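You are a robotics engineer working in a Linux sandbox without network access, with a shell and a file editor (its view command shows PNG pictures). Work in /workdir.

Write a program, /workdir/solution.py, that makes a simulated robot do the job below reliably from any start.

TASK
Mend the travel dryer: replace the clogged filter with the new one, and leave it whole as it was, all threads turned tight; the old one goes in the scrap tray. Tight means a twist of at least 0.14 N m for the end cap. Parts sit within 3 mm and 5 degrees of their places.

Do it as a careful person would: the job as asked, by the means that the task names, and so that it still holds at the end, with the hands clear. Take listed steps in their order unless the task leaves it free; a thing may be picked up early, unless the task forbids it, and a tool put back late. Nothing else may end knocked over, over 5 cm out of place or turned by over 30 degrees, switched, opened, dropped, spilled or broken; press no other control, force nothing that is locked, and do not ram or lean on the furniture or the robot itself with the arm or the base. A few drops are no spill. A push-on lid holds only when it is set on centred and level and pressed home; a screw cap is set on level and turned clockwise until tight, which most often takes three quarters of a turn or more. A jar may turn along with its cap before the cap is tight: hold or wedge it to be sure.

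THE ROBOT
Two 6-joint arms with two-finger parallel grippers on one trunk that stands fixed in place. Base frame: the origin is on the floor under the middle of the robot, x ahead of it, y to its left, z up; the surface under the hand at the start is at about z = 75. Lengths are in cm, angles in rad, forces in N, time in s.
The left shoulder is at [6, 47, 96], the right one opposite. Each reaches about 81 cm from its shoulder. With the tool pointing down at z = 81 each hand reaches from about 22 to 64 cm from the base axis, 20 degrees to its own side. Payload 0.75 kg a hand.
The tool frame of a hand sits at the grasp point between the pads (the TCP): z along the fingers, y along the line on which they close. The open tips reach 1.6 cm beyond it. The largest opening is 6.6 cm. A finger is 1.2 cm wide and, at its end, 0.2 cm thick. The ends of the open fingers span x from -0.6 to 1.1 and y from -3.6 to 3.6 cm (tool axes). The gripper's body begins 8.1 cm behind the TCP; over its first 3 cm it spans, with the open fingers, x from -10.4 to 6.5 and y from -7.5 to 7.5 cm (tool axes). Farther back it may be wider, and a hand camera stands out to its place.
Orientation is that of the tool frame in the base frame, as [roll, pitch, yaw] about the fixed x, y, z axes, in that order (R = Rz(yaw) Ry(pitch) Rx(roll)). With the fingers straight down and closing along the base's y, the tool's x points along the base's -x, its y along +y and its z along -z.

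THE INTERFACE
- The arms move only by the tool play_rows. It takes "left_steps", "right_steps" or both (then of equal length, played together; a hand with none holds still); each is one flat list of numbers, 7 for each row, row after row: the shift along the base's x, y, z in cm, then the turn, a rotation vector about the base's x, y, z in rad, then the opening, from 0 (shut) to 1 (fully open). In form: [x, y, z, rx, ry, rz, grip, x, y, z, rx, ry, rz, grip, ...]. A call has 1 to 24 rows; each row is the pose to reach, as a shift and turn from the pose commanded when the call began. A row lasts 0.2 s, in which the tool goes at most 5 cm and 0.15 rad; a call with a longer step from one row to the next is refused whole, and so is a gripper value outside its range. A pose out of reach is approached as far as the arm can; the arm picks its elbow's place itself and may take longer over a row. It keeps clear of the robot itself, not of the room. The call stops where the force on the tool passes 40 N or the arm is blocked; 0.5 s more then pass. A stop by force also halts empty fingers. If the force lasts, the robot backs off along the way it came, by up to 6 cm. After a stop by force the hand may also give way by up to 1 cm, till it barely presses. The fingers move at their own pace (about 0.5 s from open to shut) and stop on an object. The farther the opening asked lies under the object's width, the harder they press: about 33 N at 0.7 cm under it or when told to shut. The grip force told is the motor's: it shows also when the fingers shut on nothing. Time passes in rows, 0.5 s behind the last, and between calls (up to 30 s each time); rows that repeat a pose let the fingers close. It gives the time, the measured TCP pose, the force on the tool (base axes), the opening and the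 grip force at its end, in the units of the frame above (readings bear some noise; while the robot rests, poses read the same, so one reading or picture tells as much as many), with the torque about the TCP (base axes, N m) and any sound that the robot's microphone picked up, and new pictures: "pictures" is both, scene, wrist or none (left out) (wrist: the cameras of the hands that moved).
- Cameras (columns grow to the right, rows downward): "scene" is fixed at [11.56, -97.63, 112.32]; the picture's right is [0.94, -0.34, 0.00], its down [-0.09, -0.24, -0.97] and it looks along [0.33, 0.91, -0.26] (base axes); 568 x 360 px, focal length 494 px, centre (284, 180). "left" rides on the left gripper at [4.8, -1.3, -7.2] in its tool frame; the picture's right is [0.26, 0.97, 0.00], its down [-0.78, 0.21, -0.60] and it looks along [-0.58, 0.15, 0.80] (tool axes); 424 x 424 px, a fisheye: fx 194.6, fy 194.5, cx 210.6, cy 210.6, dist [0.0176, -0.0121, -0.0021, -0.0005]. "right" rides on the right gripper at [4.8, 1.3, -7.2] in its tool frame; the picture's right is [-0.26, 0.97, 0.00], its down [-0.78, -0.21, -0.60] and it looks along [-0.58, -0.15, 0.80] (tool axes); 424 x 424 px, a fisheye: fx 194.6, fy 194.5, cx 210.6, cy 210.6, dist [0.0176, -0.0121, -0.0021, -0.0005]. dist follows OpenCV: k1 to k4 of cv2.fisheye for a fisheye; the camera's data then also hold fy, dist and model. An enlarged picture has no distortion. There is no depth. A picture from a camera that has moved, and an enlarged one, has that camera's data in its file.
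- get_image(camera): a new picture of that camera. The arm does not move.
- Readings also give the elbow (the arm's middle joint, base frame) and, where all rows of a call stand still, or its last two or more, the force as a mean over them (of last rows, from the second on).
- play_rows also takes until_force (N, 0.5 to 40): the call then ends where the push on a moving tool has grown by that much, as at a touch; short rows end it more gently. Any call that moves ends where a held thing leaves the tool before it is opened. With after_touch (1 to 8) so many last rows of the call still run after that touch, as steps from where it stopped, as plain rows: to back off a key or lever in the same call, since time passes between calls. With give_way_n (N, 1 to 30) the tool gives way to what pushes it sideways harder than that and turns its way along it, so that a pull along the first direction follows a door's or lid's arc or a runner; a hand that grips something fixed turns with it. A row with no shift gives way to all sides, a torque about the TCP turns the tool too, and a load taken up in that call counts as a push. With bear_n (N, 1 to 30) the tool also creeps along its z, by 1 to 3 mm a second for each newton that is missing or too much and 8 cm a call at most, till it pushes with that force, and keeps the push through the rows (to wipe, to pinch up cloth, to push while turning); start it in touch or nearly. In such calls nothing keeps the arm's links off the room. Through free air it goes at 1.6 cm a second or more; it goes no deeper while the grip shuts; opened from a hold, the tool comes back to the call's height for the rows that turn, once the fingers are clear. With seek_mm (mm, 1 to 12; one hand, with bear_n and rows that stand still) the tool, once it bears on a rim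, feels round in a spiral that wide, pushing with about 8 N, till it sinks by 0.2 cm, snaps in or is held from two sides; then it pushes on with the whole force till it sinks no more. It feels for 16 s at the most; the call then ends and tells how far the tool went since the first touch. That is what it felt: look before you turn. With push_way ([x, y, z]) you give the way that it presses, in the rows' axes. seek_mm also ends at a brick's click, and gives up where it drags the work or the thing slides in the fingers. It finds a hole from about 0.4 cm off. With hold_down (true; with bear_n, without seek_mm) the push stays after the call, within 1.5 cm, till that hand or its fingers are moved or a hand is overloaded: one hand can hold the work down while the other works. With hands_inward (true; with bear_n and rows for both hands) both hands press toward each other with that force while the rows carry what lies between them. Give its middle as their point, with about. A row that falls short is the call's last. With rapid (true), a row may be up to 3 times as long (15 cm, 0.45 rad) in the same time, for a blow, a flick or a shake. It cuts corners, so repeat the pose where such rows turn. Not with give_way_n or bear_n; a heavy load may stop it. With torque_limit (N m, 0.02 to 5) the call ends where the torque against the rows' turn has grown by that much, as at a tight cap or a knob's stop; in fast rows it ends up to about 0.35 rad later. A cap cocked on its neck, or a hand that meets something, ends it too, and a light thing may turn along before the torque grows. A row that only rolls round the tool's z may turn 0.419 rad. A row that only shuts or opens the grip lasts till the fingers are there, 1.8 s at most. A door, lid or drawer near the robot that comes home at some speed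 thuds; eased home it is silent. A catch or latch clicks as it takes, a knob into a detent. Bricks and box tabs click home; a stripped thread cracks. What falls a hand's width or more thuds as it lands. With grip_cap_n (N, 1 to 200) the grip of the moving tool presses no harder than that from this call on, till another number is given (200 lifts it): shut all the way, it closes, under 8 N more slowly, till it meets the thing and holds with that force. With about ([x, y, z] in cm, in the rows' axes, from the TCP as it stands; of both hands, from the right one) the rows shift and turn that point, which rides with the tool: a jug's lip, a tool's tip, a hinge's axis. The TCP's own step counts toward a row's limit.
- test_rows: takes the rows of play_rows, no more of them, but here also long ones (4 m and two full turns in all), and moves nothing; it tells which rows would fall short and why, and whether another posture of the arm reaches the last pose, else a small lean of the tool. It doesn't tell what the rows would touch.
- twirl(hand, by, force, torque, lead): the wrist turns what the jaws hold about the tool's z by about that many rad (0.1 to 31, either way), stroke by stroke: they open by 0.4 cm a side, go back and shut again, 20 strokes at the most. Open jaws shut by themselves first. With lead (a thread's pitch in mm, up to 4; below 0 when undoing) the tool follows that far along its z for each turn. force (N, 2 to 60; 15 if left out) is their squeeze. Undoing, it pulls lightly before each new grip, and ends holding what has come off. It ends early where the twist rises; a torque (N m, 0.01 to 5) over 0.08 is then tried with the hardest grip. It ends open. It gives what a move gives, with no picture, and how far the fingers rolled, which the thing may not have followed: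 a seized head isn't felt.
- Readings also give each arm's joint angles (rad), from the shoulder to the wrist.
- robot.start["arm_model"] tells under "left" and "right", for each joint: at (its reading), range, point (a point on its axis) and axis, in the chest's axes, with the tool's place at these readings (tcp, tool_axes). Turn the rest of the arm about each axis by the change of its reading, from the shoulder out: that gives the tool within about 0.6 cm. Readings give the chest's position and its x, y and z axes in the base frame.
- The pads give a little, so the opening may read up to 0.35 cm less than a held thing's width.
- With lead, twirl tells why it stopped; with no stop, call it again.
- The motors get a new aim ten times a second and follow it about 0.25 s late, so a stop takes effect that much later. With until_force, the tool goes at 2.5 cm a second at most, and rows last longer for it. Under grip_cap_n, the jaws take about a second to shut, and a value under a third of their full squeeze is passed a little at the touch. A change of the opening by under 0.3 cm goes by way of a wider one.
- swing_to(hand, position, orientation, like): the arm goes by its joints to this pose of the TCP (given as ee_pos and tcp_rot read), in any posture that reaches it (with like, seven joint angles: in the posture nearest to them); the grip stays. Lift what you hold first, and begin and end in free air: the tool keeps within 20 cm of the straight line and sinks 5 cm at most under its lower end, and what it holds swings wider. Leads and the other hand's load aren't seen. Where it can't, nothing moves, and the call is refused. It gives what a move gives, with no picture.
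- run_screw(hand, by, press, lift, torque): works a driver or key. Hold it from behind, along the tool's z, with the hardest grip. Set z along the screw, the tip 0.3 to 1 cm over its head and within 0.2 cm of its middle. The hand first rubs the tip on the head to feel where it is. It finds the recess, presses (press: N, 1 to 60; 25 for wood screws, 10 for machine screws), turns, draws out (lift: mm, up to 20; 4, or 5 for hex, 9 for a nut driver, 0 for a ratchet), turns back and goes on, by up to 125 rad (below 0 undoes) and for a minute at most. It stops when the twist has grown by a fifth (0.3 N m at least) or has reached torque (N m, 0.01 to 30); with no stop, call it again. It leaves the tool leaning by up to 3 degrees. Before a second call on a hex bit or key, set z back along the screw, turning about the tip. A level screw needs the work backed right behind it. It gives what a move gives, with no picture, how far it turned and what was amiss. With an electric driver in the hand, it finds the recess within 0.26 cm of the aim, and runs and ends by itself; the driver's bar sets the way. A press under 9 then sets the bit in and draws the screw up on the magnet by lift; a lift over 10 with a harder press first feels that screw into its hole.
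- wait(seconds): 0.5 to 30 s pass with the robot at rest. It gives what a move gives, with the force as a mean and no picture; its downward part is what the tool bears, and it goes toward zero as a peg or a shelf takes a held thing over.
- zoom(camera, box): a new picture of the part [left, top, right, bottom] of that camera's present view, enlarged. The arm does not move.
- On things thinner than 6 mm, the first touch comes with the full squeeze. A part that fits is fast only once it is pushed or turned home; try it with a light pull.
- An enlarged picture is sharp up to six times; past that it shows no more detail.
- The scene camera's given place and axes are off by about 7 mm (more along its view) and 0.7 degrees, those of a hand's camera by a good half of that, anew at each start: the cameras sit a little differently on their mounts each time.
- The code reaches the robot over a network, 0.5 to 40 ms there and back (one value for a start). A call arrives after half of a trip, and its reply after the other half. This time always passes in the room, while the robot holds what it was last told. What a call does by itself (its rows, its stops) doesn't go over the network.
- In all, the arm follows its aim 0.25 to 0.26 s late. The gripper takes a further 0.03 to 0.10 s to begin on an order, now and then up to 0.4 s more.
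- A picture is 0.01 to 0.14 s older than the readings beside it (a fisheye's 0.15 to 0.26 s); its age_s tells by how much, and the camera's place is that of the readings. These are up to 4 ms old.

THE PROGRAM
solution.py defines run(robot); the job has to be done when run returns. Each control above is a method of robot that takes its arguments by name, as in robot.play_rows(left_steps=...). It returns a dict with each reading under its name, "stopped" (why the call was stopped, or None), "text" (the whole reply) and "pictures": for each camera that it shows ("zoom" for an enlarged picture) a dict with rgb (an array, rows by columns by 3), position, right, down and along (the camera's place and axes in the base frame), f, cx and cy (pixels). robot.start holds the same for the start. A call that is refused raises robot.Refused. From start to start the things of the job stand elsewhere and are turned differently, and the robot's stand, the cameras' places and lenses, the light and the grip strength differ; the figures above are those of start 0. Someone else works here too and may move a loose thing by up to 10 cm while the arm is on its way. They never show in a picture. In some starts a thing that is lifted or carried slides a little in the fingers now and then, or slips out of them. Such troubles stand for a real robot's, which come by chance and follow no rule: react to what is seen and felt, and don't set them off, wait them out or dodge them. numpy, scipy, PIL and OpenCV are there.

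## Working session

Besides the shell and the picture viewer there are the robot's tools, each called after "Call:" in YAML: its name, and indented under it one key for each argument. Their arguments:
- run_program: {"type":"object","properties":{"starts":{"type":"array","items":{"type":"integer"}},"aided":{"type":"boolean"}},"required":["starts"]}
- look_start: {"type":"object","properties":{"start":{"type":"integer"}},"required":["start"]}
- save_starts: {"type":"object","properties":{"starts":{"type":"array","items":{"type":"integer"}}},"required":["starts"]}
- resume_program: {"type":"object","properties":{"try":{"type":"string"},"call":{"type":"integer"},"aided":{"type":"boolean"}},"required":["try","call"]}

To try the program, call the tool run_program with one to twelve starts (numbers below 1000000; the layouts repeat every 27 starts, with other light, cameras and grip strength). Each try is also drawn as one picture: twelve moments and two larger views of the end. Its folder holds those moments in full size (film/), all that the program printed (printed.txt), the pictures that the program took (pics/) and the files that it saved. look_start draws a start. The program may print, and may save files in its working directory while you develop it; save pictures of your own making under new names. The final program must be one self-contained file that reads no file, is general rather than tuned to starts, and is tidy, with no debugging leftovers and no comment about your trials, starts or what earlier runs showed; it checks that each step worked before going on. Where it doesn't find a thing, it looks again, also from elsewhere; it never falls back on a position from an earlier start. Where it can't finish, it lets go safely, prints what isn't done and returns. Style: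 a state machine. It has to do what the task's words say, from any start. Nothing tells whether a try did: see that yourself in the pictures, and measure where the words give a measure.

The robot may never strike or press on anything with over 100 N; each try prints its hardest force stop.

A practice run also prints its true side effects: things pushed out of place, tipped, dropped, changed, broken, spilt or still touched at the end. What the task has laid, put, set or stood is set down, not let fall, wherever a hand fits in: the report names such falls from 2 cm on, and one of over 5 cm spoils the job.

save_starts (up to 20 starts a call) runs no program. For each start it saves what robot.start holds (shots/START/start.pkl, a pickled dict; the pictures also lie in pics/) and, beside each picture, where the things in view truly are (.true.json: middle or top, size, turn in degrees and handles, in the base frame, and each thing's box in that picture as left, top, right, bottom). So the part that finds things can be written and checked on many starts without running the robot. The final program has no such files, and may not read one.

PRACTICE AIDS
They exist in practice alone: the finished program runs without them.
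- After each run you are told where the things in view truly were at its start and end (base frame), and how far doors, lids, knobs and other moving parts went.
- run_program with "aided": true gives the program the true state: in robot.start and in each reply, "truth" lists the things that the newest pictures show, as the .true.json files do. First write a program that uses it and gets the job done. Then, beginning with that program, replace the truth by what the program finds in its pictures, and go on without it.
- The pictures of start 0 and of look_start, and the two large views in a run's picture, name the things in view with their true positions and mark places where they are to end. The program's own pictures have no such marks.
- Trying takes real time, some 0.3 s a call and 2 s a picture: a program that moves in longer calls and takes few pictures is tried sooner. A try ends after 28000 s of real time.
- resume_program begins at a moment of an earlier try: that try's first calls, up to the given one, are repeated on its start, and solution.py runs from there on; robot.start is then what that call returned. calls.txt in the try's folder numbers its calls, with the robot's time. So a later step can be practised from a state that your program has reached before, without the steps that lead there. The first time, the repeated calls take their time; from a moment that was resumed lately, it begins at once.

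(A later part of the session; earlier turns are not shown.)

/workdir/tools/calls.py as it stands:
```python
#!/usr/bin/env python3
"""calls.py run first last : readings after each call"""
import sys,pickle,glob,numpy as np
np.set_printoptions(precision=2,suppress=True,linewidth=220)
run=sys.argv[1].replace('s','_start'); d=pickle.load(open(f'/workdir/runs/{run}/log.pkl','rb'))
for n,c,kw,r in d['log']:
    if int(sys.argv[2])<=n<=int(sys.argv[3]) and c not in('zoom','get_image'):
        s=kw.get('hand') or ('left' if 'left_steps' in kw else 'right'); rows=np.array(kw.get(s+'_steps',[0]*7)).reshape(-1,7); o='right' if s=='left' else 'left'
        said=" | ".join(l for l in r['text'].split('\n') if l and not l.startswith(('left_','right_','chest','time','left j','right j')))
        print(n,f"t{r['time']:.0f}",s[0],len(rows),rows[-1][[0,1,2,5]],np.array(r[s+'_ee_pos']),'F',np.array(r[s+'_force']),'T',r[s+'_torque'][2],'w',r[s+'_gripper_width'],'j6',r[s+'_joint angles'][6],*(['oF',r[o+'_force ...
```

Call:
run_program:
  starts: [692454,768460,6440,790791,473974,407501,183591,564400,56828,42195,47731,960737]

```text
start 692454: the program ran to its end; ended at 482 s after 261 calls; force stops 0; side effects: none; picture: runs/041_start692454/film.png
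truly, at the start (base frame, cm): cordless travel dryer middle [27.0, 5.7, 83.4], turned -90.0 degrees; new filter middle [30.2, 23.1, 76.5], turned -38.0 degrees; end cap middle [27.0, 9.6, 92.5], turned -90.0 degrees; scrap tray top [31.0, -22.8, 75.4], turned -127.0 degrees; spray bottle trigger middle [65.3, 44.5, 97.5], turned to -0.0 degrees (shut 0.0, open 20.0); sponge middle [50.0, 20.0, 76.6]; hair dryer plug middle [52.8, 42.5, 79.1], turned -90.0 degrees; scrap tray middle [31.0, -22.8, 76.4], turned -127.0 degrees; old toothbrush middle [51.0, -3.5, 75.8], turned -10.0 degrees; brush-cleaning rake middle [50.1, 3.0, 75.7], turned 10.0 degrees; plastic cup middle [65.5, 20.0, 80.0], turned -90.0 degrees; lilac hairbrush middle [55.6, 11.0, 76.4], turned 3.0 degrees; spray bottle middle [69.0, 44.5, 88.5], turned 0.0 degrees
truly, at the end (base frame, cm): cordless travel dryer middle [26.8, 6.2, 83.4], turned -88.0 degrees; end cap middle [26.7, 10.1, 92.5], turned 30.0 degrees; clogged filter middle [31.0, -22.5, 76.9], turned -141.0 degrees; scrap tray top [31.0, -22.8, 75.4], turned -127.0 degrees; scrap tray middle [31.0, -22.8, 76.4], turned -127.0 degrees; hair dryer plug middle [52.8, 42.5, 79.1], turned -90.0 degrees; sponge middle [50.0, 20.0, 76.6]; spray bottle trigger middle [65.3, 44.5, 97.5], turned to -0.0 degrees (shut 0.0, open 20.0); dryer leaflet middle [66.4, -28.4, 88.3], turned -90.0 degrees
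truly, parts that move: spray bottle trigger turns from 0 (shut) to 20 (open) degrees: -0 at the start, -0 to -0 on the way, -0 at the end; hair dryer switch slides from 0 (shut) to 24 (open) mm: -0 at the start, -0 to -0 on the way, -0 at the end
#261 Done

start 768460: the program ran to its end; ended at 510 s after 293 calls; force stops 0; side effects: none; picture: runs/041_start768460/film.png
truly, at the start (base frame, cm): cordless travel dryer middle [27.9, 12.1, 83.4], turned -123.0 degrees; new filter middle [28.5, 37.0, 76.5], turned -178.0 degrees; end cap middle [30.0, 15.3, 92.5], turned -123.0 degrees; scrap tray top [35.1, -9.0, 75.4], turned -67.0 degrees; pink hairbrush middle [62.9, -51.8, 76.4], turned -5.0 degrees; mint hairbrush middle [62.6, -39.8, 76.4], turned 6.0 degrees; long hair tangle middle [67.4, -51.7, 78.2]; flat hair tangle middle [66.7, -39.5, 78.2]; round hair tangle middle [70.6, -38.8, 78.2]; small hair tangle middle [71.6, -52.6, 78.2]; sponge middle [50.0, 35.0, 76.6]
truly, at the end (base frame, cm): cordless travel dryer middle [27.0, 12.4, 83.4], turned -122.0 degrees; end cap middle [29.1, 15.7, 92.5], turned -13.0 degrees; clogged filter middle [35.1, -8.6, 76.9], turned -55.0 degrees; scrap tray top [35.2, -9.0, 75.4], turned -67.0 degrees; sponge middle [50.0, 35.0, 76.6]; scrap tray middle [35.2, -9.0, 76.4], turned -67.0 degrees; brush-cleaning rake middle [50.1, 18.0, 75.7], turned 10.0 degrees; lilac hairbrush middle [55.6, 26.0, 76.4], turned 3.0 degrees; old toothbrush middle [51.0, 11.5, 75.8], turned -10.0 degrees; hair dryer plug middle [52.8, 57.5, 79.1], turned -90.0 degrees
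truly, parts that move: spray bottle trigger turns from 0 (shut) to 20 (open) degrees: -0 at the start, -0 to -0 on the way, -0 at the end; hair dryer switch slides from 0 (shut) to 24 (open) mm: -0 at the start, -0 to -0 on the way, -0 at the end
#293 Done

start 6440: the program ran to its end; ended at 508 s after 276 calls; force stops 0; side effects: none; picture: runs/041_start6440/film.png
truly, at the start (base frame, cm): cordless travel dryer middle [25.3, 6.5, 83.4], turned -85.0 degrees; new filter middle [36.7, -1.4, 76.5], turned -111.0 degrees; end cap middle [25.0, 10.4, 92.5], turned -85.0 degrees; scrap tray top [38.2, -15.4, 75.4], turned -86.0 degrees; scrap tray middle [38.2, -15.4, 76.4], turned -86.0 degrees; sponge middle [50.0, 25.0, 76.6]; brush-cleaning rake middle [50.1, 8.0, 75.7], turned 10.0 degrees; old toothbrush middle [51.0, 1.5, 75.8], turned -10.0 degrees; lilac hairbrush middle [55.6, 16.0, 76.4], turned 3.0 degrees
truly, at the end (base frame, cm): cordless travel dryer middle [24.8, 6.8, 83.4], turned -84.0 degrees; end cap middle [24.4, 10.7, 92.5], turned 35.0 degrees; clogged filter middle [38.5, -15.2, 76.9], turned -136.0 degrees; scrap tray top [38.2, -15.4, 75.4], turned -86.0 degrees; scrap tray middle [38.2, -15.4, 76.4], turned -86.0 degrees; sponge middle [50.0, 25.0, 76.6]; hair dryer plug middle [52.8, 47.5, 79.1], turned -90.0 degrees; spray bottle trigger middle [65.3, 49.5, 97.5], turned to -0.0 degrees (shut 0.0, open 20.0); dryer leaflet middle [66.5, -23.5, 88.3], turned -90.0 degrees; brush-cleaning rake middle [50.1, 8.0, 75.7], turned 10.0 degrees; lilac hairbrush middle [55.6, 16.0, 76.4], turned 3.0 degrees
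truly, parts that move: spray bottle trigger turns from 0 (shut) to 20 (open) degrees: -0 at the start, -0 to -0 on the way, -0 at the end; centre table drawer slides from 0 (shut) to 344 (open) mm: 0 at the start, 0 to 0 on the way, 0 at the end; hair dryer switch slides from 0 (shut) to 24 (open) mm: -0 at the start, -0 to -0 on the way, -0 at the end
#276 Done

start 790791: the program ran to its end; ended at 488 s after 270 calls; force stops 0; side effects: none; picture: runs/041_start790791/film.png
truly, at the start (base frame, cm): cordless travel dryer middle [28.0, -0.3, 83.4], turned -60.0 degrees; new filter middle [26.9, 21.0, 76.5], turned -61.0 degrees; end cap middle [26.0, 3.0, 92.5], turned -60.0 degrees; scrap tray top [29.3, -26.8, 75.4], turned -64.0 degrees; scrap tray middle [29.3, -26.8, 76.4], turned -64.0 degrees; sponge middle [50.0, 20.0, 76.6]; brush-cleaning rake middle [50.1, 3.0, 75.7], turned 10.0 degrees; old toothbrush middle [51.0, -3.5, 75.8], turned -10.0 degrees; lilac hairbrush middle [55.6, 11.0, 76.4], turned 3.0 degrees
truly, at the end (base frame, cm): cordless travel dryer middle [27.2, 0.0, 83.4], turned -60.0 degrees; end cap middle [25.2, 3.4, 92.5], turned 55.0 degrees; clogged filter middle [29.2, -26.5, 76.9], turned -15.0 degrees; scrap tray top [29.3, -26.7, 75.4], turned -64.0 degrees; scrap tray middle [29.3, -26.7, 76.4], turned -64.0 degrees; hair dryer plug middle [52.8, 42.5, 79.1], turned -90.0 degrees; sponge middle [50.0, 20.0, 76.6]; spray bottle trigger middle [65.3, 44.5, 97.5], turned to -0.0 degrees (shut 0.0, open 20.0); dryer leaflet middle [66.5, -28.5, 88.3], turned -90.0 degrees
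truly, parts that move: spray bottle trigger turns from 0 (shut) to 20 (open) degrees: -0 at the start, -0 to -0 on the way, -0 at the end; hair dryer switch slides from 0 (shut) to 24 (open) mm: -0 at the start, -0 to -0 on the way, -0 at the end
#270 Done

start 473974: the program ran to its end; ended at 497 s after 282 calls; force stops 0; side effects: none; picture: runs/041_start473974/film.png
truly, at the start (base frame, cm): cordless travel dryer middle [36.8, 8.9, 83.4], turned -80.0 degrees; new filter middle [41.3, 30.9, 76.5], turned -112.0 degrees; end cap middle [36.1, 12.8, 92.5], turned -80.0 degrees; scrap tray top [37.2, -11.5, 75.4], turned -103.0 degrees; scrap tray middle [37.2, -11.5, 76.4], turned -103.0 degrees; sponge middle [55.0, 30.0, 76.6]; old toothbrush middle [56.0, 6.5, 75.8], turned -10.0 degrees; hair dryer plug middle [57.8, 52.5, 79.1], turned -90.0 degrees; brush-cleaning rake middle [55.1, 13.0, 75.7], turned 10.0 degrees; lilac hairbrush middle [60.6, 21.0, 76.4], turned 3.0 degrees; spray bottle trigger middle [70.3, 54.5, 97.5], turned to -0.0 degrees (shut 0.0, open 20.0); plastic cup middle [70.5, 30.0, 80.0], turned -90.0 degrees
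truly, at the end (base frame, cm): cordless travel dryer middle [36.0, 9.7, 83.4], turned -79.0 degrees; end cap middle [35.2, 13.5, 92.5], turned 29.0 degrees; clogged filter middle [37.5, -11.4, 76.9], turned -56.0 degrees; scrap tray top [37.2, -11.5, 75.4], turned -103.0 degrees; scrap tray middle [37.2, -11.5, 76.4], turned -103.0 degrees; sponge middle [55.0, 30.0, 76.6]; brush-cleaning rake middle [55.1, 13.0, 75.7], turned 10.0 degrees; hair dryer plug middle [57.8, 52.5, 79.1], turned -90.0 degrees
truly, parts that move: spray bottle trigger turns from 0 (shut) to 20 (open) degrees: -0 at the start, -0 to -0 on the way, -0 at the end; hair dryer switch slides from 0 (shut) to 24 (open) mm: -0 at the start, -0 to -0 on the way, -0 at the end
#282 Done

start 407501: the program ran to its end; ended at 488 s after 273 calls; force stops 0; side effects: none; picture: runs/041_start407501/film.png
truly, at the start (base frame, cm): cordless travel dryer middle [29.7, 14.6, 83.4], turned -70.0 degrees; new filter middle [27.0, 35.1, 76.5], turned 88.0 degrees; end cap middle [28.3, 18.2, 92.5], turned -70.0 degrees; scrap tray top [32.1, -10.3, 75.4], turned -83.0 degrees; pink hairbrush middle [62.9, -51.8, 76.4], turned -5.0 degrees; mint hairbrush middle [62.6, -39.8, 76.4], turned 6.0 degrees; flat hair tangle middle [66.7, -39.5, 78.2]; long hair tangle middle [67.4, -51.7, 78.2]; round hair tangle middle [70.6, -38.8, 78.2]; small hair tangle middle [71.6, -52.6, 78.2]
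truly, at the end (base frame, cm): cordless travel dryer middle [28.6, 15.1, 83.4], turned -68.0 degrees; end cap middle [27.2, 18.8, 92.5], turned 57.0 degrees; clogged filter middle [33.2, -9.8, 76.9], turned -110.0 degrees; scrap tray top [32.1, -10.3, 75.4], turned -83.0 degrees; sponge middle [50.0, 35.0, 76.6]; scrap tray middle [32.1, -10.3, 76.4], turned -83.0 degrees; brush-cleaning rake middle [50.1, 18.0, 75.7], turned 10.0 degrees; lilac hairbrush middle [55.6, 26.0, 76.4], turned 3.0 degrees; old toothbrush middle [51.0, 11.5, 75.8], turned -10.0 degrees; hair dryer plug middle [52.8, 57.5, 79.1], turned -90.0 degrees
truly, parts that move: spray bottle trigger turns from 0 (shut) to 20 (open) degrees: -0 at the start, -0 to -0 on the way, -0 at the end; hair dryer switch slides from 0 (shut) to 24 (open) mm: -0 at the start, -0 to -0 on the way, -0 at the end
#273 Done

start 183591: the program ran to its end; ended at 596 s after 329 calls; force stops 0; side effects: none; picture: runs/041_start183591/film.png
truly, at the start (base frame, cm): cordless travel dryer middle [31.2, 3.7, 83.4], turned -88.0 degrees; new filter middle [28.1, 21.0, 76.5], turned 20.0 degrees; end cap middle [31.1, 7.6, 92.5], turned -88.0 degrees; scrap tray top [31.6, -19.6, 75.4], turned -112.0 degrees; scrap tray middle [31.6, -19.6, 76.4], turned -112.0 degrees; sponge middle [50.0, 25.0, 76.6]; old toothbrush middle [51.0, 1.5, 75.8], turned -10.0 degrees; brush-cleaning rake middle [50.1, 8.0, 75.7], turned 10.0 degrees; lilac hairbrush middle [55.6, 16.0, 76.4], turned 3.0 degrees
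truly, at the end (base frame, cm): cordless travel dryer middle [30.9, 4.3, 83.4], turned -88.0 degrees; end cap middle [30.8, 8.2, 92.5], turned 49.0 degrees; clogged filter middle [31.7, -19.6, 76.9], turned -144.0 degrees; scrap tray top [31.6, -19.6, 75.4], turned -112.0 degrees; scrap tray middle [31.6, -19.6, 76.4], turned -112.0 degrees; sponge middle [50.0, 25.0, 76.6]; spray bottle trigger middle [65.3, 49.5, 97.5], turned to -0.0 degrees (shut 0.0, open 20.0); dryer leaflet middle [66.5, -23.5, 88.3], turned -90.0 degrees; brush-cleaning rake middle [50.1, 8.0, 75.7], turned 10.0 degrees; lilac hairbrush middle [55.6, 16.0, 76.4], turned 3.0 degrees
truly, parts that move: spray bottle trigger turns from 0 (shut) to 20 (open) degrees: -0 at the start, -0 to -0 on the way, -0 at the end; hair dryer switch slides from 0 (shut) to 24 (open) mm: -0 at the start, -0 to -0 on the way, -0 at the end
#157 Trouble: the new filter is not under the left hand
#329 Done

start 564400: the program ran to its end; ended at 580 s after 311 calls; force stops 0; side effects: none; picture: runs/041_start564400/film.png
truly, at the start (base frame, cm): cordless travel dryer middle [36.4, 7.9, 83.4], turned -93.0 degrees; new filter middle [41.4, 24.6, 76.5], turned -98.0 degrees; end cap middle [36.6, 11.8, 92.5], turned -93.0 degrees; scrap tray top [41.1, -17.7, 75.4], turned -61.0 degrees; scrap tray middle [41.1, -17.7, 76.4], turned -61.0 degrees; sponge middle [55.0, 30.0, 76.6]; brush-cleaning rake middle [55.1, 13.0, 75.7], turned 10.0 degrees; old toothbrush middle [56.0, 6.5, 75.8], turned -10.0 degrees; lilac hairbrush middle [60.6, 21.0, 76.4], turned 3.0 degrees
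truly, at the end (base frame, cm): cordless travel dryer middle [36.4, 11.2, 83.4], turned -94.0 degrees; end cap middle [36.7, 15.1, 92.5], turned 30.0 degrees; clogged filter middle [41.6, -17.7, 76.9], turned -68.0 degrees; scrap tray top [41.1, -17.7, 75.4], turned -61.0 degrees; scrap tray middle [41.1, -17.7, 76.4], turned -61.0 degrees; sponge middle [55.0, 30.0, 76.6]; brush-cleaning rake middle [55.1, 13.0, 75.7], turned 10.0 degrees; hair dryer plug middle [57.8, 52.5, 79.1], turned -90.0 degrees
truly, parts that move: spray bottle trigger turns from 0 (shut) to 20 (open) degrees: -0 at the start, -0 to -0 on the way, -0 at the end; hair dryer switch slides from 0 (shut) to 24 (open) mm: -0 at the start, -0 to -0 on the way, -0 at the end
#126 Trouble: the right hand did not get hold of the clogged filter
#311 Done

start 56828: the program ran to its end; ended at 516 s after 295 calls; force stops 0; side effects: none; picture: runs/041_start56828/film.png
truly, at the start (base frame, cm): cordless travel dryer middle [31.8, 11.8, 83.4], turned -77.0 degrees; new filter middle [30.1, 30.8, 76.5], turned -141.0 degrees; end cap middle [30.9, 15.6, 92.5], turned -77.0 degrees; scrap tray top [34.5, -12.1, 75.4], turned -109.0 degrees; pink hairbrush middle [62.9, -51.8, 76.4], turned -5.0 degrees; mint hairbrush middle [62.6, -39.8, 76.4], turned 6.0 degrees; flat hair tangle middle [66.7, -39.5, 78.2]; long hair tangle middle [67.4, -51.7, 78.2]; round hair tangle middle [70.6, -38.8, 78.2]; small hair tangle middle [71.6, -52.6, 78.2]; scrap tray middle [34.5, -12.1, 76.4], turned -109.0 degrees
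truly, at the end (base frame, cm): cordless travel dryer middle [31.0, 12.4, 83.4], turned -77.0 degrees; end cap middle [30.1, 16.2, 92.5], turned 37.0 degrees; clogged filter middle [34.6, -11.8, 76.9], turned -51.0 degrees; scrap tray top [34.5, -12.1, 75.4], turned -109.0 degrees; scrap tray middle [34.5, -12.1, 76.4], turned -109.0 degrees; sponge middle [50.0, 35.0, 76.6]; brush-cleaning rake middle [50.1, 18.0, 75.7], turned 10.0 degrees; lilac hairbrush middle [55.6, 26.0, 76.4], turned 3.0 degrees; old toothbrush middle [51.0, 11.5, 75.8], turned -10.0 degrees; hair dryer plug middle [52.8, 57.5, 79.1], turned -90.0 degrees
truly, parts that move: spray bottle trigger turns from 0 (shut) to 20 (open) degrees: -0 at the start, -0 to -0 on the way, -0 at the end; hair dryer switch slides from 0 (shut) to 24 (open) mm: -0 at the start, -0 to -0 on the way, -0 at the end
#295 Done

start 42195: the program ran to its end; ended at 490 s after 286 calls; force stops 0; side effects: none; picture: runs/041_start42195/film.png
truly, at the start (base frame, cm): cordless travel dryer middle [30.1, 4.1, 83.4], turned -116.0 degrees; new filter middle [27.1, 21.3, 76.5], turned -159.0 degrees; end cap middle [31.8, 7.6, 92.5], turned -116.0 degrees; scrap tray top [27.2, -17.5, 75.4], turned -57.0 degrees; sponge middle [50.0, 25.0, 76.6]; scrap tray middle [27.2, -17.5, 76.4], turned -57.0 degrees; brush-cleaning rake middle [50.1, 8.0, 75.7], turned 10.0 degrees; old toothbrush middle [51.0, 1.5, 75.8], turned -10.0 degrees; lilac hairbrush middle [55.6, 16.0, 76.4], turned 3.0 degrees; plastic cup middle [65.5, 25.0, 80.0], turned -90.0 degrees
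truly, at the end (base frame, cm): cordless travel dryer middle [29.2, 4.6, 83.4], turned -116.0 degrees; end cap middle [30.9, 8.2, 92.5], turned -5.0 degrees; clogged filter middle [27.3, -17.4, 76.9], turned -176.0 degrees; scrap tray top [27.2, -17.5, 75.4], turned -57.0 degrees; scrap tray middle [27.2, -17.5, 76.4], turned -57.0 degrees; sponge middle [50.0, 25.0, 76.6]; dryer leaflet middle [66.5, -23.5, 88.3], turned -90.0 degrees; brush-cleaning rake middle [50.1, 8.0, 75.7], turned 10.0 degrees; lilac hairbrush middle [55.6, 16.0, 76.4], turned 3.0 degrees
truly, parts that move: spray bottle trigger turns from 0 (shut) to 20 (open) degrees: -0 at the start, -0 to -0 on the way, -0 at the end; hair dryer switch slides from 0 (shut) to 24 (open) mm: -0 at the start, -0 to -0 on the way, -0 at the end
#286 Done

start 47731: the program ran to its end; ended at 461 s after 286 calls; force stops 0; side effects: none; picture: runs/041_start47731/film.png
truly, at the start (base frame, cm): cordless travel dryer middle [35.3, 6.5, 83.4], turned -104.0 degrees; new filter middle [40.2, 25.7, 76.5], turned 86.0 degrees; end cap middle [36.2, 10.3, 92.5], turned -104.0 degrees; scrap tray top [35.9, -14.0, 75.4], turned -66.0 degrees; scrap tray middle [35.9, -14.0, 76.4], turned -66.0 degrees; brush-cleaning rake middle [55.1, 13.0, 75.7], turned 10.0 degrees; old toothbrush middle [56.0, 6.5, 75.8], turned -10.0 degrees; sponge middle [55.0, 30.0, 76.6]
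truly, at the end (base frame, cm): cordless travel dryer middle [36.5, 7.6, 83.4], turned -102.0 degrees; new filter middle [40.2, 25.7, 76.5], turned 86.0 degrees; mesh cage middle [40.7, 36.9, 75.9], turned -73.0 degrees; end cap middle [33.9, 30.5, 76.7], turned 6.0 degrees; clogged filter middle [36.2, -14.0, 76.9], turned -141.0 degrees; scrap tray top [36.0, -13.9, 75.4], turned -66.0 degrees; scrap tray middle [36.0, -13.9, 76.4], turned -66.0 degrees; sponge middle [55.0, 30.0, 76.6]; hair dryer plug middle [57.8, 52.5, 79.1], turned -90.0 degrees; brush-cleaning rake middle [55.1, 13.0, 75.7], turned 10.0 degrees
truly, parts that move: spray bottle trigger turns from 0 (shut) to 20 (open) degrees: -0 at the start, -0 to -0 on the way, -0 at the end; centre table drawer slides from 0 (shut) to 344 (open) mm: 0 at the start, 0 to 0 on the way, 0 at the end; top left table drawer slides from 0 (shut) to 344 (open) mm: 0 at the start, 0 to 0 on the way, 0 at the end; hair dryer switch slides from 0 (shut) to 24 (open) mm: -0 at the start, -0 to -0 on the way, -0 at the end; top right table drawer slides from 0 (shut) to 344 (open) mm: 0 at the start, 0 to 0 on the way, 0 at the end
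#101 Trouble: the mesh cage is not where it was
#148 Trouble: the top of the dryer is not to be made out
#205 Trouble: the left hand did not get hold of the clogged filter
#279 Trouble: the dryer is not in front of the right hand
#286 Not done: put in the new filter and the mesh cage, and turn the end cap tight; take the hands clear

start 960737: the program ran to its end; ended at 510 s after 284 calls; force stops 0; side effects: none; picture: runs/041_start960737/film.png
truly, at the start (base frame, cm): cordless travel dryer middle [33.5, 8.3, 83.4], turned -79.0 degrees; new filter middle [36.6, 29.1, 76.5], turned -34.0 degrees; end cap middle [32.8, 12.1, 92.5], turned -79.0 degrees; scrap tray top [40.3, -22.2, 75.4], turned -103.0 degrees; sponge middle [55.0, 25.0, 76.6]; scrap tray middle [40.3, -22.2, 76.4], turned -103.0 degrees; hair dryer plug middle [57.8, 47.5, 79.1], turned -90.0 degrees; old toothbrush middle [56.0, 1.5, 75.8], turned -10.0 degrees; brush-cleaning rake middle [55.1, 8.0, 75.7], turned 10.0 degrees; spray bottle trigger middle [70.3, 49.5, 97.5], turned to -0.0 degrees (shut 0.0, open 20.0); lilac hairbrush middle [60.6, 16.0, 76.4], turned 3.0 degrees; plastic cup middle [70.5, 25.0, 80.0], turned -90.0 degrees; top left table drawer middle [40.6, 28.6, 61.9], slid to 0.0 (shut 0.0, open 34.4)
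truly, at the end (base frame, cm): cordless travel dryer middle [32.9, 8.5, 83.4], turned -79.0 degrees; end cap middle [32.2, 12.3, 92.5], turned 33.0 degrees; clogged filter middle [41.2, -22.3, 76.9], turned -60.0 degrees; scrap tray top [40.3, -22.2, 75.4], turned -103.0 degrees; scrap tray middle [40.3, -22.2, 76.4], turned -103.0 degrees; sponge middle [55.0, 25.0, 76.6]; hair dryer plug middle [57.8, 47.5, 79.1], turned -90.0 degrees; spray bottle trigger middle [70.3, 49.5, 97.5], turned to -0.0 degrees (shut 0.0, open 20.0)
truly, parts that move: spray bottle trigger turns from 0 (shut) to 20 (open) degrees: -0 at the start, -0 to -0 on the way, -0 at the end; top left table drawer slides from 0 (shut) to 344 (open) mm: 0 at the start, 0 to 0 on the way, 0 at the end; centre table drawer slides from 0 (shut) to 344 (open) mm: 0 at the start, 0 to 0 on the way, 0 at the end; hair dryer switch slides from 0 (shut) to 24 (open) mm: -0 at the start, -0 to -0 on the way, -0 at the end
#284 Done
```

```bash
cd /workdir && f=runs/041_start47731/debug.txt; a=$(grep -n "^remove_cage" $f | head -1 | cut -d: -f1); sed -n "$((a-8)),$((a+150))p" $f | cut -c1-125 | grep -v "swing_to\|share=0.[0-3]" | head -120
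```

```text
    #73 t=139 l {'bear_n': 1, 'push_way': [0, 0, 1], 'torque_limit': 0.45} p=[35.41 10.31 94.92] F=[-3.7, 3.3, -3.4] T=[-0.11
lift_off #74 t=142 left mesh cage
  #76 see end cap: [35.63 10.2  99.17] d=[0.02 0.02 0.02] tilt=[-0.7 -1.7] share=0.90 
    load True [ 0.02  0.02 -0.75] [-0.1 -0.1] 5.81
park #77 t=146
  #81 see end cap: [33.83 29.94 83.17] d=[-0.    0.   -0.01] tilt=[-0.   1.1] share=0.90 
    load True [ 0.02  0.02 -0.74] [-0.  -0.1] 5.81
    #83 t=157 l {'bear_n': 4, 'push_way': [0, 0, -1]} p=[33.95 30.18 77.71] F=[-4.3, 2.6, 10.6] T=[0.27, 0.03, 0.09] w=5.81 g
remove_cage #85 t=160
hold #85 t=160
  #90 see mesh cage: [36.52  8.97 94.4 ] d=[-0.45  0.33  0.91] tilt=[-5.  -1.9] share=0.51 
  #95 see mesh cage: [36.62  9.   94.34] d=[-0.18  0.19  0.85] tilt=[-3.9 -1.8] share=0.42 
  #96 see mesh cage: [31.96  9.32 94.05] d=[-0.09 -0.07  0.56] tilt=[-7.8 -2.8] share=0.40 
  #100 see mesh cage: [36.54  9.06 94.36] d=[-0.49  0.33  0.87] tilt=[-4.3 -2.2] share=0.46 
Trouble: the mesh cage is not where it was
recover #101 t=175
release #104 t=184
take_stock #110 t=197
find_dryer #110 t=197
  #113 see dryer: [36.51  9.85 92.71] d=[1.51 0.85 0.91] tilt=[-1.1 -0.7] share=0.58 yaw=-101 
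  #113 see dryer: [36.69  9.46 91.32] d=[ 0.95  0.59 -0.48] tilt=[-2.9 -1.8] share=0.58 yaw=-102 
topmost #113 t=199
  #117 see mesh cage: [36.41  9.22 94.21] d=[-0.78  0.26  0.72] tilt=[-3.5 -2.2] share=0.41 
  #119 see empty neck: [36.14  9.   94.97] d=[-1.34  0.25  3.38] tilt=[  5.3 -14.9] share=0.74 
  #120 see empty neck: [36.14  9.   94.94] d=[-2.32 -0.9   3.35] tilt=[  5.2 -14.9] share=0.71 
  #121 see filter in the neck: [35.04  9.56 94.47] d=[-0.23 -0.07  1.27] tilt=[-7.6 -6. ] share=0.45 
  #128 see mesh cage: [36.66  9.01 94.3 ] d=[-0.28  0.13  0.81] tilt=[-3.5  2.1] share=0.52 
  #130 see empty neck: [36.53  8.99 94.96] d=[-0.42  1.13  3.37] tilt=[  4.7 -14.8] share=0.55 
  #134 see filter in the neck: [36.3   9.   94.87] d=[-0.05  0.54  1.68] tilt=[-3.  -6.3] share=0.41 
  #138 see mesh cage: [36.29  9.1  94.23] d=[-0.14  0.14 -0.76] tilt=[-4.7 -5.4] share=0.52 
  #140 see filter in the neck: [34.98  9.54 94.85] d=[-0.04 -0.    0.16] tilt=[-7.9 -6.3] share=0.45 
  #141 see filter in the neck: [35.7   8.96 95.94] d=[-0.57 -0.16  1.24] tilt=[  4.4 -14.8] share=0.76 
  #146 see mesh cage: [36.28  9.35 95.02] d=[ 0.76 -0.44 -1.48] tilt=[ 0.9 -2.1] share=0.48 
  #147 see filter in the neck: [35.98  9.36 96.18] d=[ 0.13 -0.19 -0.01] tilt=[-1.  -6.5] share=0.51 
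  #148 see filter in the neck: [33.95 10.68 96.38] d=[-0.07  0.05  0.19] tilt=[3.2 1.5] share=0.45 
Trouble: the top of the dryer is not to be made out
recover #148 t=231
take_stock #154 t=247
find_dryer #154 t=247
  #157 see dryer: [36.59  9.74 92.67] d=[1.59 0.74 0.87] tilt=[-1.1 -0.7] share=0.58 yaw=-101 
  #157 see dryer: [36.73  9.39 91.26] d=[ 1.    0.52 -0.54] tilt=[-3.1 -1.6] share=0.60 yaw=-102 
topmost #157 t=249
  #161 see mesh cage: [36.26  9.12 94.42] d=[-0.81 -0.27  0.92] tilt=[-2.9 -3.3] share=0.48 
  #163 see empty neck: [36.18  8.95 94.96] d=[-1.25  0.25  3.37] tilt=[  5.3 -14.8] share=0.71 
  #165 see filter in the neck: [35.1   9.5  94.42] d=[-0.21 -0.14  1.23] tilt=[-6.8 -6.8] share=0.46 
  #172 see mesh cage: [36.55  9.13 94.47] d=[-0.44  0.33  0.97] tilt=[-1.8 -3.2] share=0.47 
  #175 see empty neck: [36.5   8.97 94.99] d=[-0.59  1.09  3.4 ] tilt=[  4.7 -14.9] share=0.62 
  #176 see filter in the neck: [36.4  9.7 92.3] d=[ 0.74 -0.19 -0.89] tilt=[-5.3  3.8] share=0.41 
  #181 see mesh cage: [36.06  9.18 94.93] d=[-0.18  0.04 -0.07] tilt=[ 1.4 -6.9] share=0.49 
  #183 see filter in the neck: [35.66  8.98 96.1 ] d=[-0.58 -0.08  1.41] tilt=[  2.  -13.5] share=0.68 
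  #184 see filter in the neck: [35.06  9.54 94.85] d=[0.08 0.07 0.15] tilt=[-8.4 -6.1] share=0.40 
  #187 see mesh cage: [36.18  9.33 95.05] d=[ 0.61 -0.39 -1.44] tilt=[-2.2 -3.5] share=0.45 
  #189 see filter in the neck: [36.09  9.23 96.09] d=[ 0.27 -0.25 -0.11] tilt=[  2.3 -10.4] share=0.62 
reseat #189 t=279 clogged filter filter in the neck
  #192 see filter in the neck: [35.87  8.76 96.01] d=[-0.21 -0.47 -0.08] tilt=[  6.8 -16.9] share=0.61 
  #195 see filter in the neck: [36.06  8.75 95.49] d=[ 0.19 -0.01 -0.52] tilt=[  2.6 -15.8] share=0.80 
  #198 see filter in the neck: [35.86  8.66 95.32] d=[-0.2  -0.09 -0.17] tilt=[  2.9 -15.2] share=0.74 
  #201 see filter in the neck: [35.74  8.76 95.06] d=[-0.12  0.1  -0.26] tilt=[  4.1 -14.6] share=0.73 
  #204 see filter in the neck: [35.76  8.72 95.05] d=[ 0.02 -0.04 -0.01] tilt=[  4.1 -14.7] share=0.74 
    #205 t=305 l {'grip_cap_n': 32} p=[35.76  8.52 95.77] F=[3.3, -4.1, 0.2] T=[0.05, 0.1, 0.02] w=0.0 gf=23.5 j6=0.902 
Trouble: the left hand did not get hold of the clogged filter
recover #205 t=305
take_stock #211 t=318
find_dryer #211 t=318
  #214 see dryer: [37.21 10.45 90.89] d=[ 1.21  0.45 -0.91] tilt=[-2.8 -2.3] share=0.65 yaw=-99 
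  #214 see dryer: [37.21 10.45 90.89] d=[ 0.47  0.58 -0.91] tilt=[-2.9 -2.4] share=0.64 yaw=-98 
topmost #214 t=320
  #217 see mesh cage: [36.77 10.89 93.79] d=[0.14 0.02 0.3 ] tilt=[-0.7  0.2] share=0.85 
remove_cage #217 t=325
hold #217 t=325
  #220 see dryer: [32.95 11.57 91.99] d=[-3.82  0.68  0.39] tilt=[-0.3 -3.2] share=0.64 yaw=-98 
  #220 see dryer: [33.   12.55 91.68] d=[-4.5   1.83  0.08] tilt=[-0.1  0.4] share=0.76 yaw=-97 
  #220 see dryer: [33.01 12.56 91.68] d=[-3.01  1.61  0.08] tilt=[-0.1  0.4] share=0.75 yaw=-97 
    lean right [ 0.3  0.2 -0. ] [33.   12.58 91.82]
  #223 see dryer: [33.43 12.74 92.12] d=[0.44 0.16 0.3 ] tilt=[-0.3 -1.1] share=0.73 yaw=-96 
  #223 see dryer: [33.4  12.27 92.18] d=[-0.33 -0.17  0.36] tilt=[-0.4 -2.3] share=0.48 yaw=-106 
  #223 see dryer: [33.43 12.71 92.12] d=[1.18 0.1  0.31] tilt=[-0.3 -1.3] share=0.52 yaw=-86 
  #223 see dryer: [33.39 12.28 92.2 ] d=[-1.19  0.16  0.39] tilt=[-0.7 -2.9] share=0.47 yaw=-112 
    #226 t=353 r {'grip_cap_n': 200} p=[32.31  1.51 87.57] F=[-0.2, -0.8, 0.8] T=[0.0, 0.05, 0.1] w=2.96 gf=29.7 j6=0.59 
  #229 see mesh cage: [36.76 10.9  93.76] d=[ 0.16 -0.08  0.27] tilt=[-0.8  0.2] share=0.86 
    lean left [ 5.2 -2.6 -0. ] [36.68 10.91 93.76]
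  #231 see mesh cage: [36.76 10.91 93.8 ] d=[ 0.08 -0.    0.04] tilt=[-0.3 -0.1] share=0.75 
  #233 see mesh cage: [36.79 10.94 93.78] d=[ 0.03  0.03 -0.03] tilt=[0.8 0.1] share=0.83 
  #235 see mesh cage: [36.83 10.93 93.79] d=[ 0.04 -0.01  0.02] tilt=[0.7 0.2] share=0.83 
    #236 t=365 l {'grip_cap_n': 32} p=[36.76 10.97 94.16] F=[-2.1, 2.8, 1.0] T=[-0.12, -0.05, -0.07] w=4.68 gf=29.4 j6=0.768 
lift_off #236 t=365 left filter in the neck
  #238 see mesh cage: [36.73 11.05 96.89] d=[-0.08  0.02  0.01] tilt=[ 1.5 -0.7] share=0.91 
    load True [0.   0.01 0.36] [-0.9 -0.3] 4.68
park #238 t=369
  #242 see mesh cage: [40.74 36.93 81.73] d=[-0.    0.    0.01] tilt=[-0.7  0.6] share=0.85 
    load True [0.01 0.01 0.35] [-0.7 -0.2] 4.68
    #244 t=380 l {'bear_n': 4, 'push_way': [0, 0, -1]} p=[41.05 36.92 77.21] F=[-3.9, 0.6, 6.4] T=[0.1, 0.08, 0.03] w=4.68 gf
remove_old_filter #246 t=384
release #247 t=387
find_tray #251 t=395
  #253 see scrap tray: [ 37.76 -14.54  75.77] d=[-0.16 -0.4   0.37] tilt=[-0.2  0.3] share=0.82 
  #256 see dryer: [37.02 12.68 91.74] d=[ 0.18  1.75 -0.15] tilt=[-1.6 -0.7] share=0.64 yaw=-100 
  #256 see dryer: [36.88 12.56 92.06] d=[-0.69  1.76  0.17] tilt=[-2.5 -0.3] share=0.65 yaw=-101 
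  #257 see filter in the neck: [36.76 12.53 93.56] d=[-0.18 -0.03  0.07] tilt=[-3.3 -0.4] share=0.87 
    lean right [-0.6  3.6  0. ] [36.46 12.49 93.54]
  #259 see filter in the neck: [36.51 12.55 93.62] d=[0.05 0.06 0.08] tilt=[-0.3  0. ] share=0.90 
  #261 see filter in the neck: [36.32 12.57 93.66] d=[-0.18  0.02  0.04] tilt=[ 0.2 -0.2] share=0.78 
    #262 t=411 r {'grip_cap_n': 32} p=[36.14 11.98 94.14] F=[3.6, 7.8, 2.3] T=[-0.2, 0.0, 0.06] w=4.05 gf=30.0 j6=0.054 
lift_off #262 t=411 right empty neck
  #264 see clogged filter: [36.48 12.7  97.33] d=[0.08 0.13 0.02] tilt=[ 0.4 -0.7] share=0.91 
    load True [-0.4  -0.01  0.79] [-29.8  -0.4] 4.05
  #265 see empty neck: [36.59 12.79 91.68] d=[ 0.28  0.22 -0.38] tilt=[ 0.4 -0.4] share=0.85 
scrap_old_filter #265 t=415
  #267 see scrap tray: [ 34.45 -12.38  75.68] d=[-0.48 -0.16  0.28] tilt=[ 1.4 -0.4] share=0.85 
  #269 see clogged filter: [ 34.56 -12.5   83.  ] d=[-0.01  0.   -0.02] tilt=[-0.   0.1] share=0.88 
    load True [-0.38 -0.    0.8 ] [-29.9  -0.2] 4.05
    #271 t=427 r {'bear_n': 4, 'push_way': [0, 0, -1]} p=[ 33.91 -12.46  78.66] F=[-1.3, -1.8, 7.8] T=[-0.12, 0.05, -0.04] w=
  #274 see clogged filter: [ 34.69 -12.38  78.18] d=[ 0.05 -0.1  -0.01] tilt=[ 3.7 -0.3] share=0.84 
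  #276 see scrap tray: [ 34.67 -11.94  75.33] d=[-0.32  0.17 -0.07] tilt=[1.9 2.2] share=0.70 
insert_new_filter #277 t=437
hold #277 t=437
  #279 see dryer: [32.73 12.05 91.8 ] d=[-2.47  1.22 -0.09] tilt=[ 3.8 -1.6] share=0.46 yaw=-78 
Trouble: the dryer is not in front of the right hand
```

```bash
cd /workdir && f=runs/041_start47731/debug.txt; a=$(grep -n "^unscrew_cap" $f | head -1 | cut -d: -f1); b=$(grep -n "^lift_off" $f | head -1 | cut -d: -f1); sed -n "$((a-3)),${b}p" $f | cut -c1-175 | grep -v "swing_to\|see dryer"; python3 tools/calls.py 041s47731 72 78 | cut -c1-140; python3 tools/fits.py 4 300 041s47731:76 041s47731:90 041s47731:119 041s47731:141 041s47731:204 041s47731:217 041s47731:223 041s47731:279 -r
```

```text
  #13 see new filter: [39.16 21.99 78.55] d=[-0.18  0.16  0.55] tilt=[1.6 6.1] share=0.67 
topmost #13 t=17
  #16 see end cap: [35.2   9.68 93.78] d=[ 0.44  0.24 -0.42] tilt=[3.6 4.9] share=0.90 
unscrew_cap #16 t=21
hold #16 t=21
    lean right [ 1.1 -0.2  0. ] [31.91 11.62 92.21]
    #25 t=46 r {'grip_cap_n': 200} p=[31.07  0.78 87.92] F=[-1.5, -2.3, 1.9] T=[-0.22, 0.14, -0.17] w=2.97 gf=29.9 j6=0.496 
  #28 see end cap: [35.28  9.54 94.  ] d=[ 0.25  0.1  -0.2 ] tilt=[3.4 5.1] share=0.90 
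    lean left [ 5.1 -3.4  0. ] [35.63 10.05 93.99]
take_cap #28 t=49
  #31 see end cap: [35.45  9.98 94.25] d=[-0.18 -0.07  0.26] tilt=[0.1 0.5] share=0.90 
  #33 see end cap: [35.46 10.04 94.28] d=[0.01 0.05 0.03] tilt=[-0.  0.] share=0.90 
  #35 see end cap: [35.48  9.98 94.27] d=[ 0.02 -0.06 -0.01] tilt=[-0.1  0.2] share=0.90 
  #37 see end cap: [35.55 10.01 94.31] d=[0.07 0.02 0.05] tilt=[-0.1  0. ] share=0.88 
  #39 see end cap: [35.5   9.99 94.28] d=[-0.05 -0.02 -0.04] tilt=[-0.  -0.1] share=0.88 
    #40 t=65 l {'grip_cap_n': 32} p=[35.47 10.07 93.78] F=[1.9, -2.5, 3.4] T=[0.14, 0.17, 0.05] w=5.79 gf=29.8 j6=-2.915 
take_cap #46 t=85
  #49 see end cap: [35.27 10.1  94.58] d=[-0.11 -0.01  0.07] tilt=[ 0.1 -0.3] share=0.90 
  #51 see end cap: [35.4  10.06 94.59] d=[ 0.12 -0.03  0.01] tilt=[-0.1 -0. ] share=0.90 
  #53 see end cap: [35.33 10.11 94.59] d=[-0.06  0.05 -0.  ] tilt=[ 0.  -0.2] share=0.90 
  #55 see end cap: [35.32 10.11 94.58] d=[-0.01  0.   -0.01] tilt=[-0.1 -0.1] share=0.90 
    #56 t=99 l {'grip_cap_n': 32} p=[35.47 10.02 94.13] F=[0.7, -1.5, 2.8] T=[0.2, 0.18, 0.03] w=5.7 gf=31.0 j6=-2.857 
take_cap #62 t=119
  #65 see end cap: [35.13 10.12 94.85] d=[-0.05 -0.04  0.01] tilt=[ 0.1 -0. ] share=0.90 
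  #67 see end cap: [35.25 10.16 94.88] d=[0.12 0.04 0.03] tilt=[-0.2 -0.1] share=0.90 
  #69 see end cap: [35.22 10.13 94.84] d=[-0.03 -0.03 -0.04] tilt=[-0.1  0. ] share=0.90 
    #70 t=132 l {'grip_cap_n': 32} p=[35.24 10.15 94.11] F=[-1.0, -0.9, 0.2] T=[0.03, 0.09, 0.05] w=5.81 gf=30.1 j6=-2.852 
    #71 t=134 l {'bear_n': 1, 'push_way': [0, 0, 1], 'torque_limit': 0.45} p=[35.1  10.01 94.27] F=[-2.9, 2.4, -2.2] T=[-0.4, 0.02, -0.06] w=5.81 gf=30.0 j6=-2.14 
    #72 t=136 l {'bear_n': 1, 'push_way': [0, 0, 1], 'torque_limit': 0.45} p=[35.01 10.17 94.57] F=[-4.4, 4.6, -2.5] T=[-0.12, -0.04, -0.08] w=5.81 gf=29.9 j6=-1.419 
    #73 t=139 l {'bear_n': 1, 'push_way': [0, 0, 1], 'torque_limit': 0.45} p=[35.41 10.31 94.92] F=[-3.7, 3.3, -3.4] T=[-0.11, -0.01, -0.06] w=5.81 gf=29.7 j6=-0.709 
lift_off #74 t=142 left mesh cage
72 t136 l 9 [0.14 0.14 0.   0.71] [35.01 10.17 94.57] F [-4.4  4.6 -2.5] T -0.08 w 5.81 j6 -1.419 
73 t139 l 9 [ 0.23 -0.02  0.    0.71] [35.41 10.31 94.92] F [-3.7  3.3 -3.4] T -0.06 w 5.81 j6 -0.709 
74 t142 l 13 [0.  0.  2.2 0. ] [35.63 10.18 97.18] F [ 1.3 -2.2 -1.9] T 0.02 w 5.81 j6 -0.689 
75 t144 l 7 [0.   0.   1.18 0.  ] [35.62 10.2  98.42] F [-1.3  0.4 -3.9] T 0.05 w 5.81 j6 -0.689 
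77 t146 l 5 [0.   0.   0.   1.58] [35.87 10.48 98.95] F [-6.8  9.2 -3.1] T -0.05 w 5.81 j6 0.908 
78 t148 l 9 [ 8.13 18.57  3.05 -0.04] [ 43.89  28.88 101.81] F [ 1.4 -1.4 -0.6] T 0.09 w 5.81 j6 0.387 
```

View /tmp/m.png

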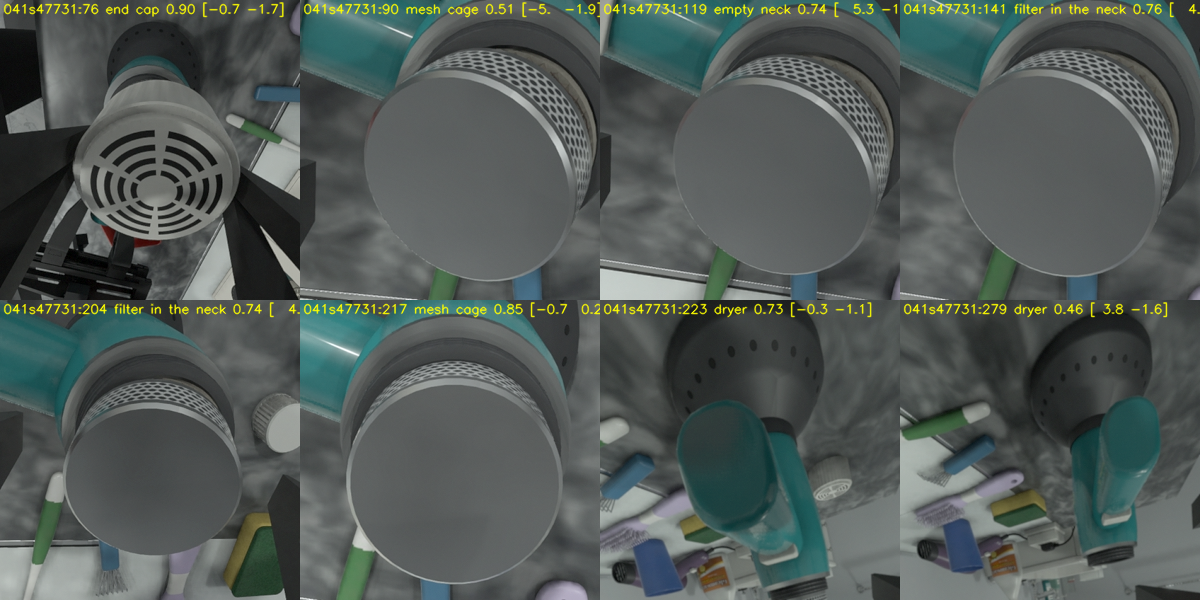

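```bash
cd /workdir && f=runs/041_start564400/debug.txt; a=$(grep -n "^remove_old" $f | head -1 | cut -d: -f1); sed -n "$((a)),$((a+42))p" $f | cut -c1-150 | grep -v "swing_to\|share=0.[0-3]"; python3 tools/calls.py 041s564400 112 130 | cut -c1-140; python3 tools/fits.py 4 300 $(grep "see filter in the neck" $f | head -8 | sed 's/ *#\([0-9]*\) .*/041s564400:\1/')
```

```text
remove_old_filter #110 t=199
release #111 t=202
find_tray #115 t=211
  #117 see scrap tray: [ 42.04 -17.02  76.32] d=[-0.33 -0.26  0.92] tilt=[0.2 0.1] share=0.81 
  #120 see dryer: [36.09 12.78 92.23] d=[-0.25  0.66  0.62] tilt=[-0.5 -1.2] share=0.75 yaw=-92 
  #120 see dryer: [36.09 12.78 92.23] d=[-0.99  0.74  0.62] tilt=[-0.5 -1.2] share=0.71 yaw=-92 
  #121 see filter in the neck: [36.1  12.66 93.72] d=[-0.32 -0.61  0.51] tilt=[-1.1 -1. ] share=0.92 
    lean right [-1.1  0.3  0. ] [36.01 12.57 93.7 ]
  #123 see filter in the neck: [35.99 12.64 93.7 ] d=[-0.02  0.07 -0.  ] tilt=[-0.2 -0.3] share=0.91 
  #125 see filter in the neck: [35.97 12.72 93.57] d=[-0.02  0.08 -0.13] tilt=[-0.  -0.4] share=0.83 
    #126 t=228 r {'grip_cap_n': 32} p=[35.66 12.11 94.2 ] F=[-0.4, -0.8, 0.3] T=[0.02, -0.08, 0.01] w=0.0 gf=25.9 j6=0.016 
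Trouble: the right hand did not get hold of the clogged filter
recover #126 t=228
take_stock #133 t=243
find_dryer #133 t=243
  #136 see dryer: [37.66 14.43 90.3 ] d=[ 1.66  0.43 -1.5 ] tilt=[ 0.5 -1.7] share=0.58 yaw=-93 
  #136 see dryer: [36.93 15.03 94.71] d=[0.18 1.06 2.91] tilt=[ 0.5 -0. ] share=0.61 yaw=-94 
  #137 see dryer: [36.44 -2.88 90.42] d=[-0.56 -0.88 -1.38] tilt=[-0.5  6.1] share=0.49 yaw=85 
  #137 see dryer: [36.16 -2.26 91.33] d=[-0.09 -0.24 -0.47] tilt=[-1.3 10.6] share=0.47 yaw=84 
  #137 see dryer: [36.47 -2.87 90.34] d=[ 1.11 -0.97 -1.46] tilt=[-0.3  5.8] share=0.48 yaw=85 
  #138 see dryer: [36.32 -2.87 90.45] d=[-0.04 -4.74 -1.35] tilt=[-1.4  5.3] share=0.42 yaw=85 
  #141 see dryer: [37.75 15.25 94.16] d=[-1.25  0.25  2.36] tilt=[0.8 0.4] share=0.53 yaw=4 
  #141 see dryer: [37.78 15.26 94.21] d=[-1.17 -0.48  2.41] tilt=[1.  0.4] share=0.54 yaw=4 
  #141 see dryer: [37.77 15.21 94.03] d=[-1.39  0.95  2.23] tilt=[1.  0.3] share=0.53 yaw=15 
  #141 see dryer: [37.76 15.26 94.19] d=[-1.28 -1.38  2.39] tilt=[0.9 0.4] share=0.52 yaw=4 
  #141 see dryer: [37.85 15.38 94.57] d=[-1.64  1.95  2.77] tilt=[1.3 0.6] share=0.46 yaw=20 
  #142 see dryer: [37.63 15.2  93.81] d=[2.63 1.2  2.01] tilt=[0.5 0.1] share=0.51 yaw=-87 
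  #142 see dryer: [37.56 14.78 92.36] d=[1.82 0.71 0.56] tilt=[ 0.3 -0.4] share=0.62 yaw=-94 
  #142 see dryer: [37.56 14.78 92.36] d=[0.92 0.76 0.56] tilt=[ 0.3 -0.4] share=0.59 yaw=-94 
topmost #142 t=268
  #145 see empty neck: [37.21 14.57 92.08] d=[-0.73 -0.21  0.47] tilt=[-0.2 -0.3] share=0.46 
  #146 see empty neck: [36.34 14.38 94.02] d=[-0.46  0.26  2.41] tilt=[-10.1  -2.6] share=0.51 
  #148 see filter in the neck: [37.42 14.69 93.18] d=[ 0.11  0.08 -0.03] tilt=[ 1.7 -0.1] share=0.75 
remove_old_filter #148 t=285
112 t204 r 3 [0. 0. 0. 0.] [35.05  1.19 87.95] F [ 2.   2.7 -0.3] T -0.06 w 6.59 j6 0.785 
113 t206 r 7 [ 0.13 -2.33  5.91 -0.  ] [35.23 -1.1  93.33] F [ 1.5  1.6 -2.9] T -0.07 w 6.59 j6 0.976 
114 t208 r 7 [-0.21 -5.04  3.53 -0.  ] [35.07 -6.06 97.24] F [ 0.9  2.  -1.2] T -0.11 w 6.59 j6 1.04 
115 t211 r 1 [0 0 0 0] [ 30.05 -31.75 106.47] F [4.4 4.4 3.2] T -0.07 w 6.59 j6 0.557 
116 t213 r 5 [3.95 4.75 2.53 0.  ] [ 33.88 -27.5  108.8 ] F [-3.8 -3.7 -4.8] T 0.12 w 6.59 j6 0.607 
118 t217 r 16 [ 2.15 39.02 -9.36  1.06] [36.07 11.53 98.47] F [ 0.5 -0.4  0.8] T -0.07 w 6.59 j6 -0.021 
122 t223 r 6 [-0.37  0.44 -2.14 -0.01] [35.67 11.89 96.46] F [ -7.1 -12.6  -3.2] T 0.03 w 6.59 j6 0.002 
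124 t226 r 9 [ 0.01  0.14 -2.28 -0.01] [35.72 12.09 93.85] F [4.8 9.2 1.8] T 0.03 w 6.59 j6 0.016 
126 t228 r 3 [0. 0. 0. 0.] [35.66 12.11 94.2 ] F [-0.4 -0.8  0.3] T 0.01 w 0.0 j6 0.016 
127 t229 l 3 [0. 0. 0. 0.] [ 30.45  32.07 107.16] F [-1.3  1.2 -1. ] T 0.02 w 6.55 j6 0.553 
128 t232 l 11 [0. 0. 5. 0.] [ 30.59  32.01 112.1 ] F [-1.6  2.2 -3.5] T -0.09 w 6.55 j6 0.553 
129 t233 l 4 [-0.59 -0.01 -5.1  -0.01] [ 30.19  32.04 107.35] F [ 2.9 -2.8  1.1] T 0.08 w 6.55 j6 0.559 
130 t235 r 3 [0. 0. 0. 0.] [35.6  12.02 94.08] F [-1.2 -3.1  0.1] T -0.02 w 6.57 j6 0.016 
```

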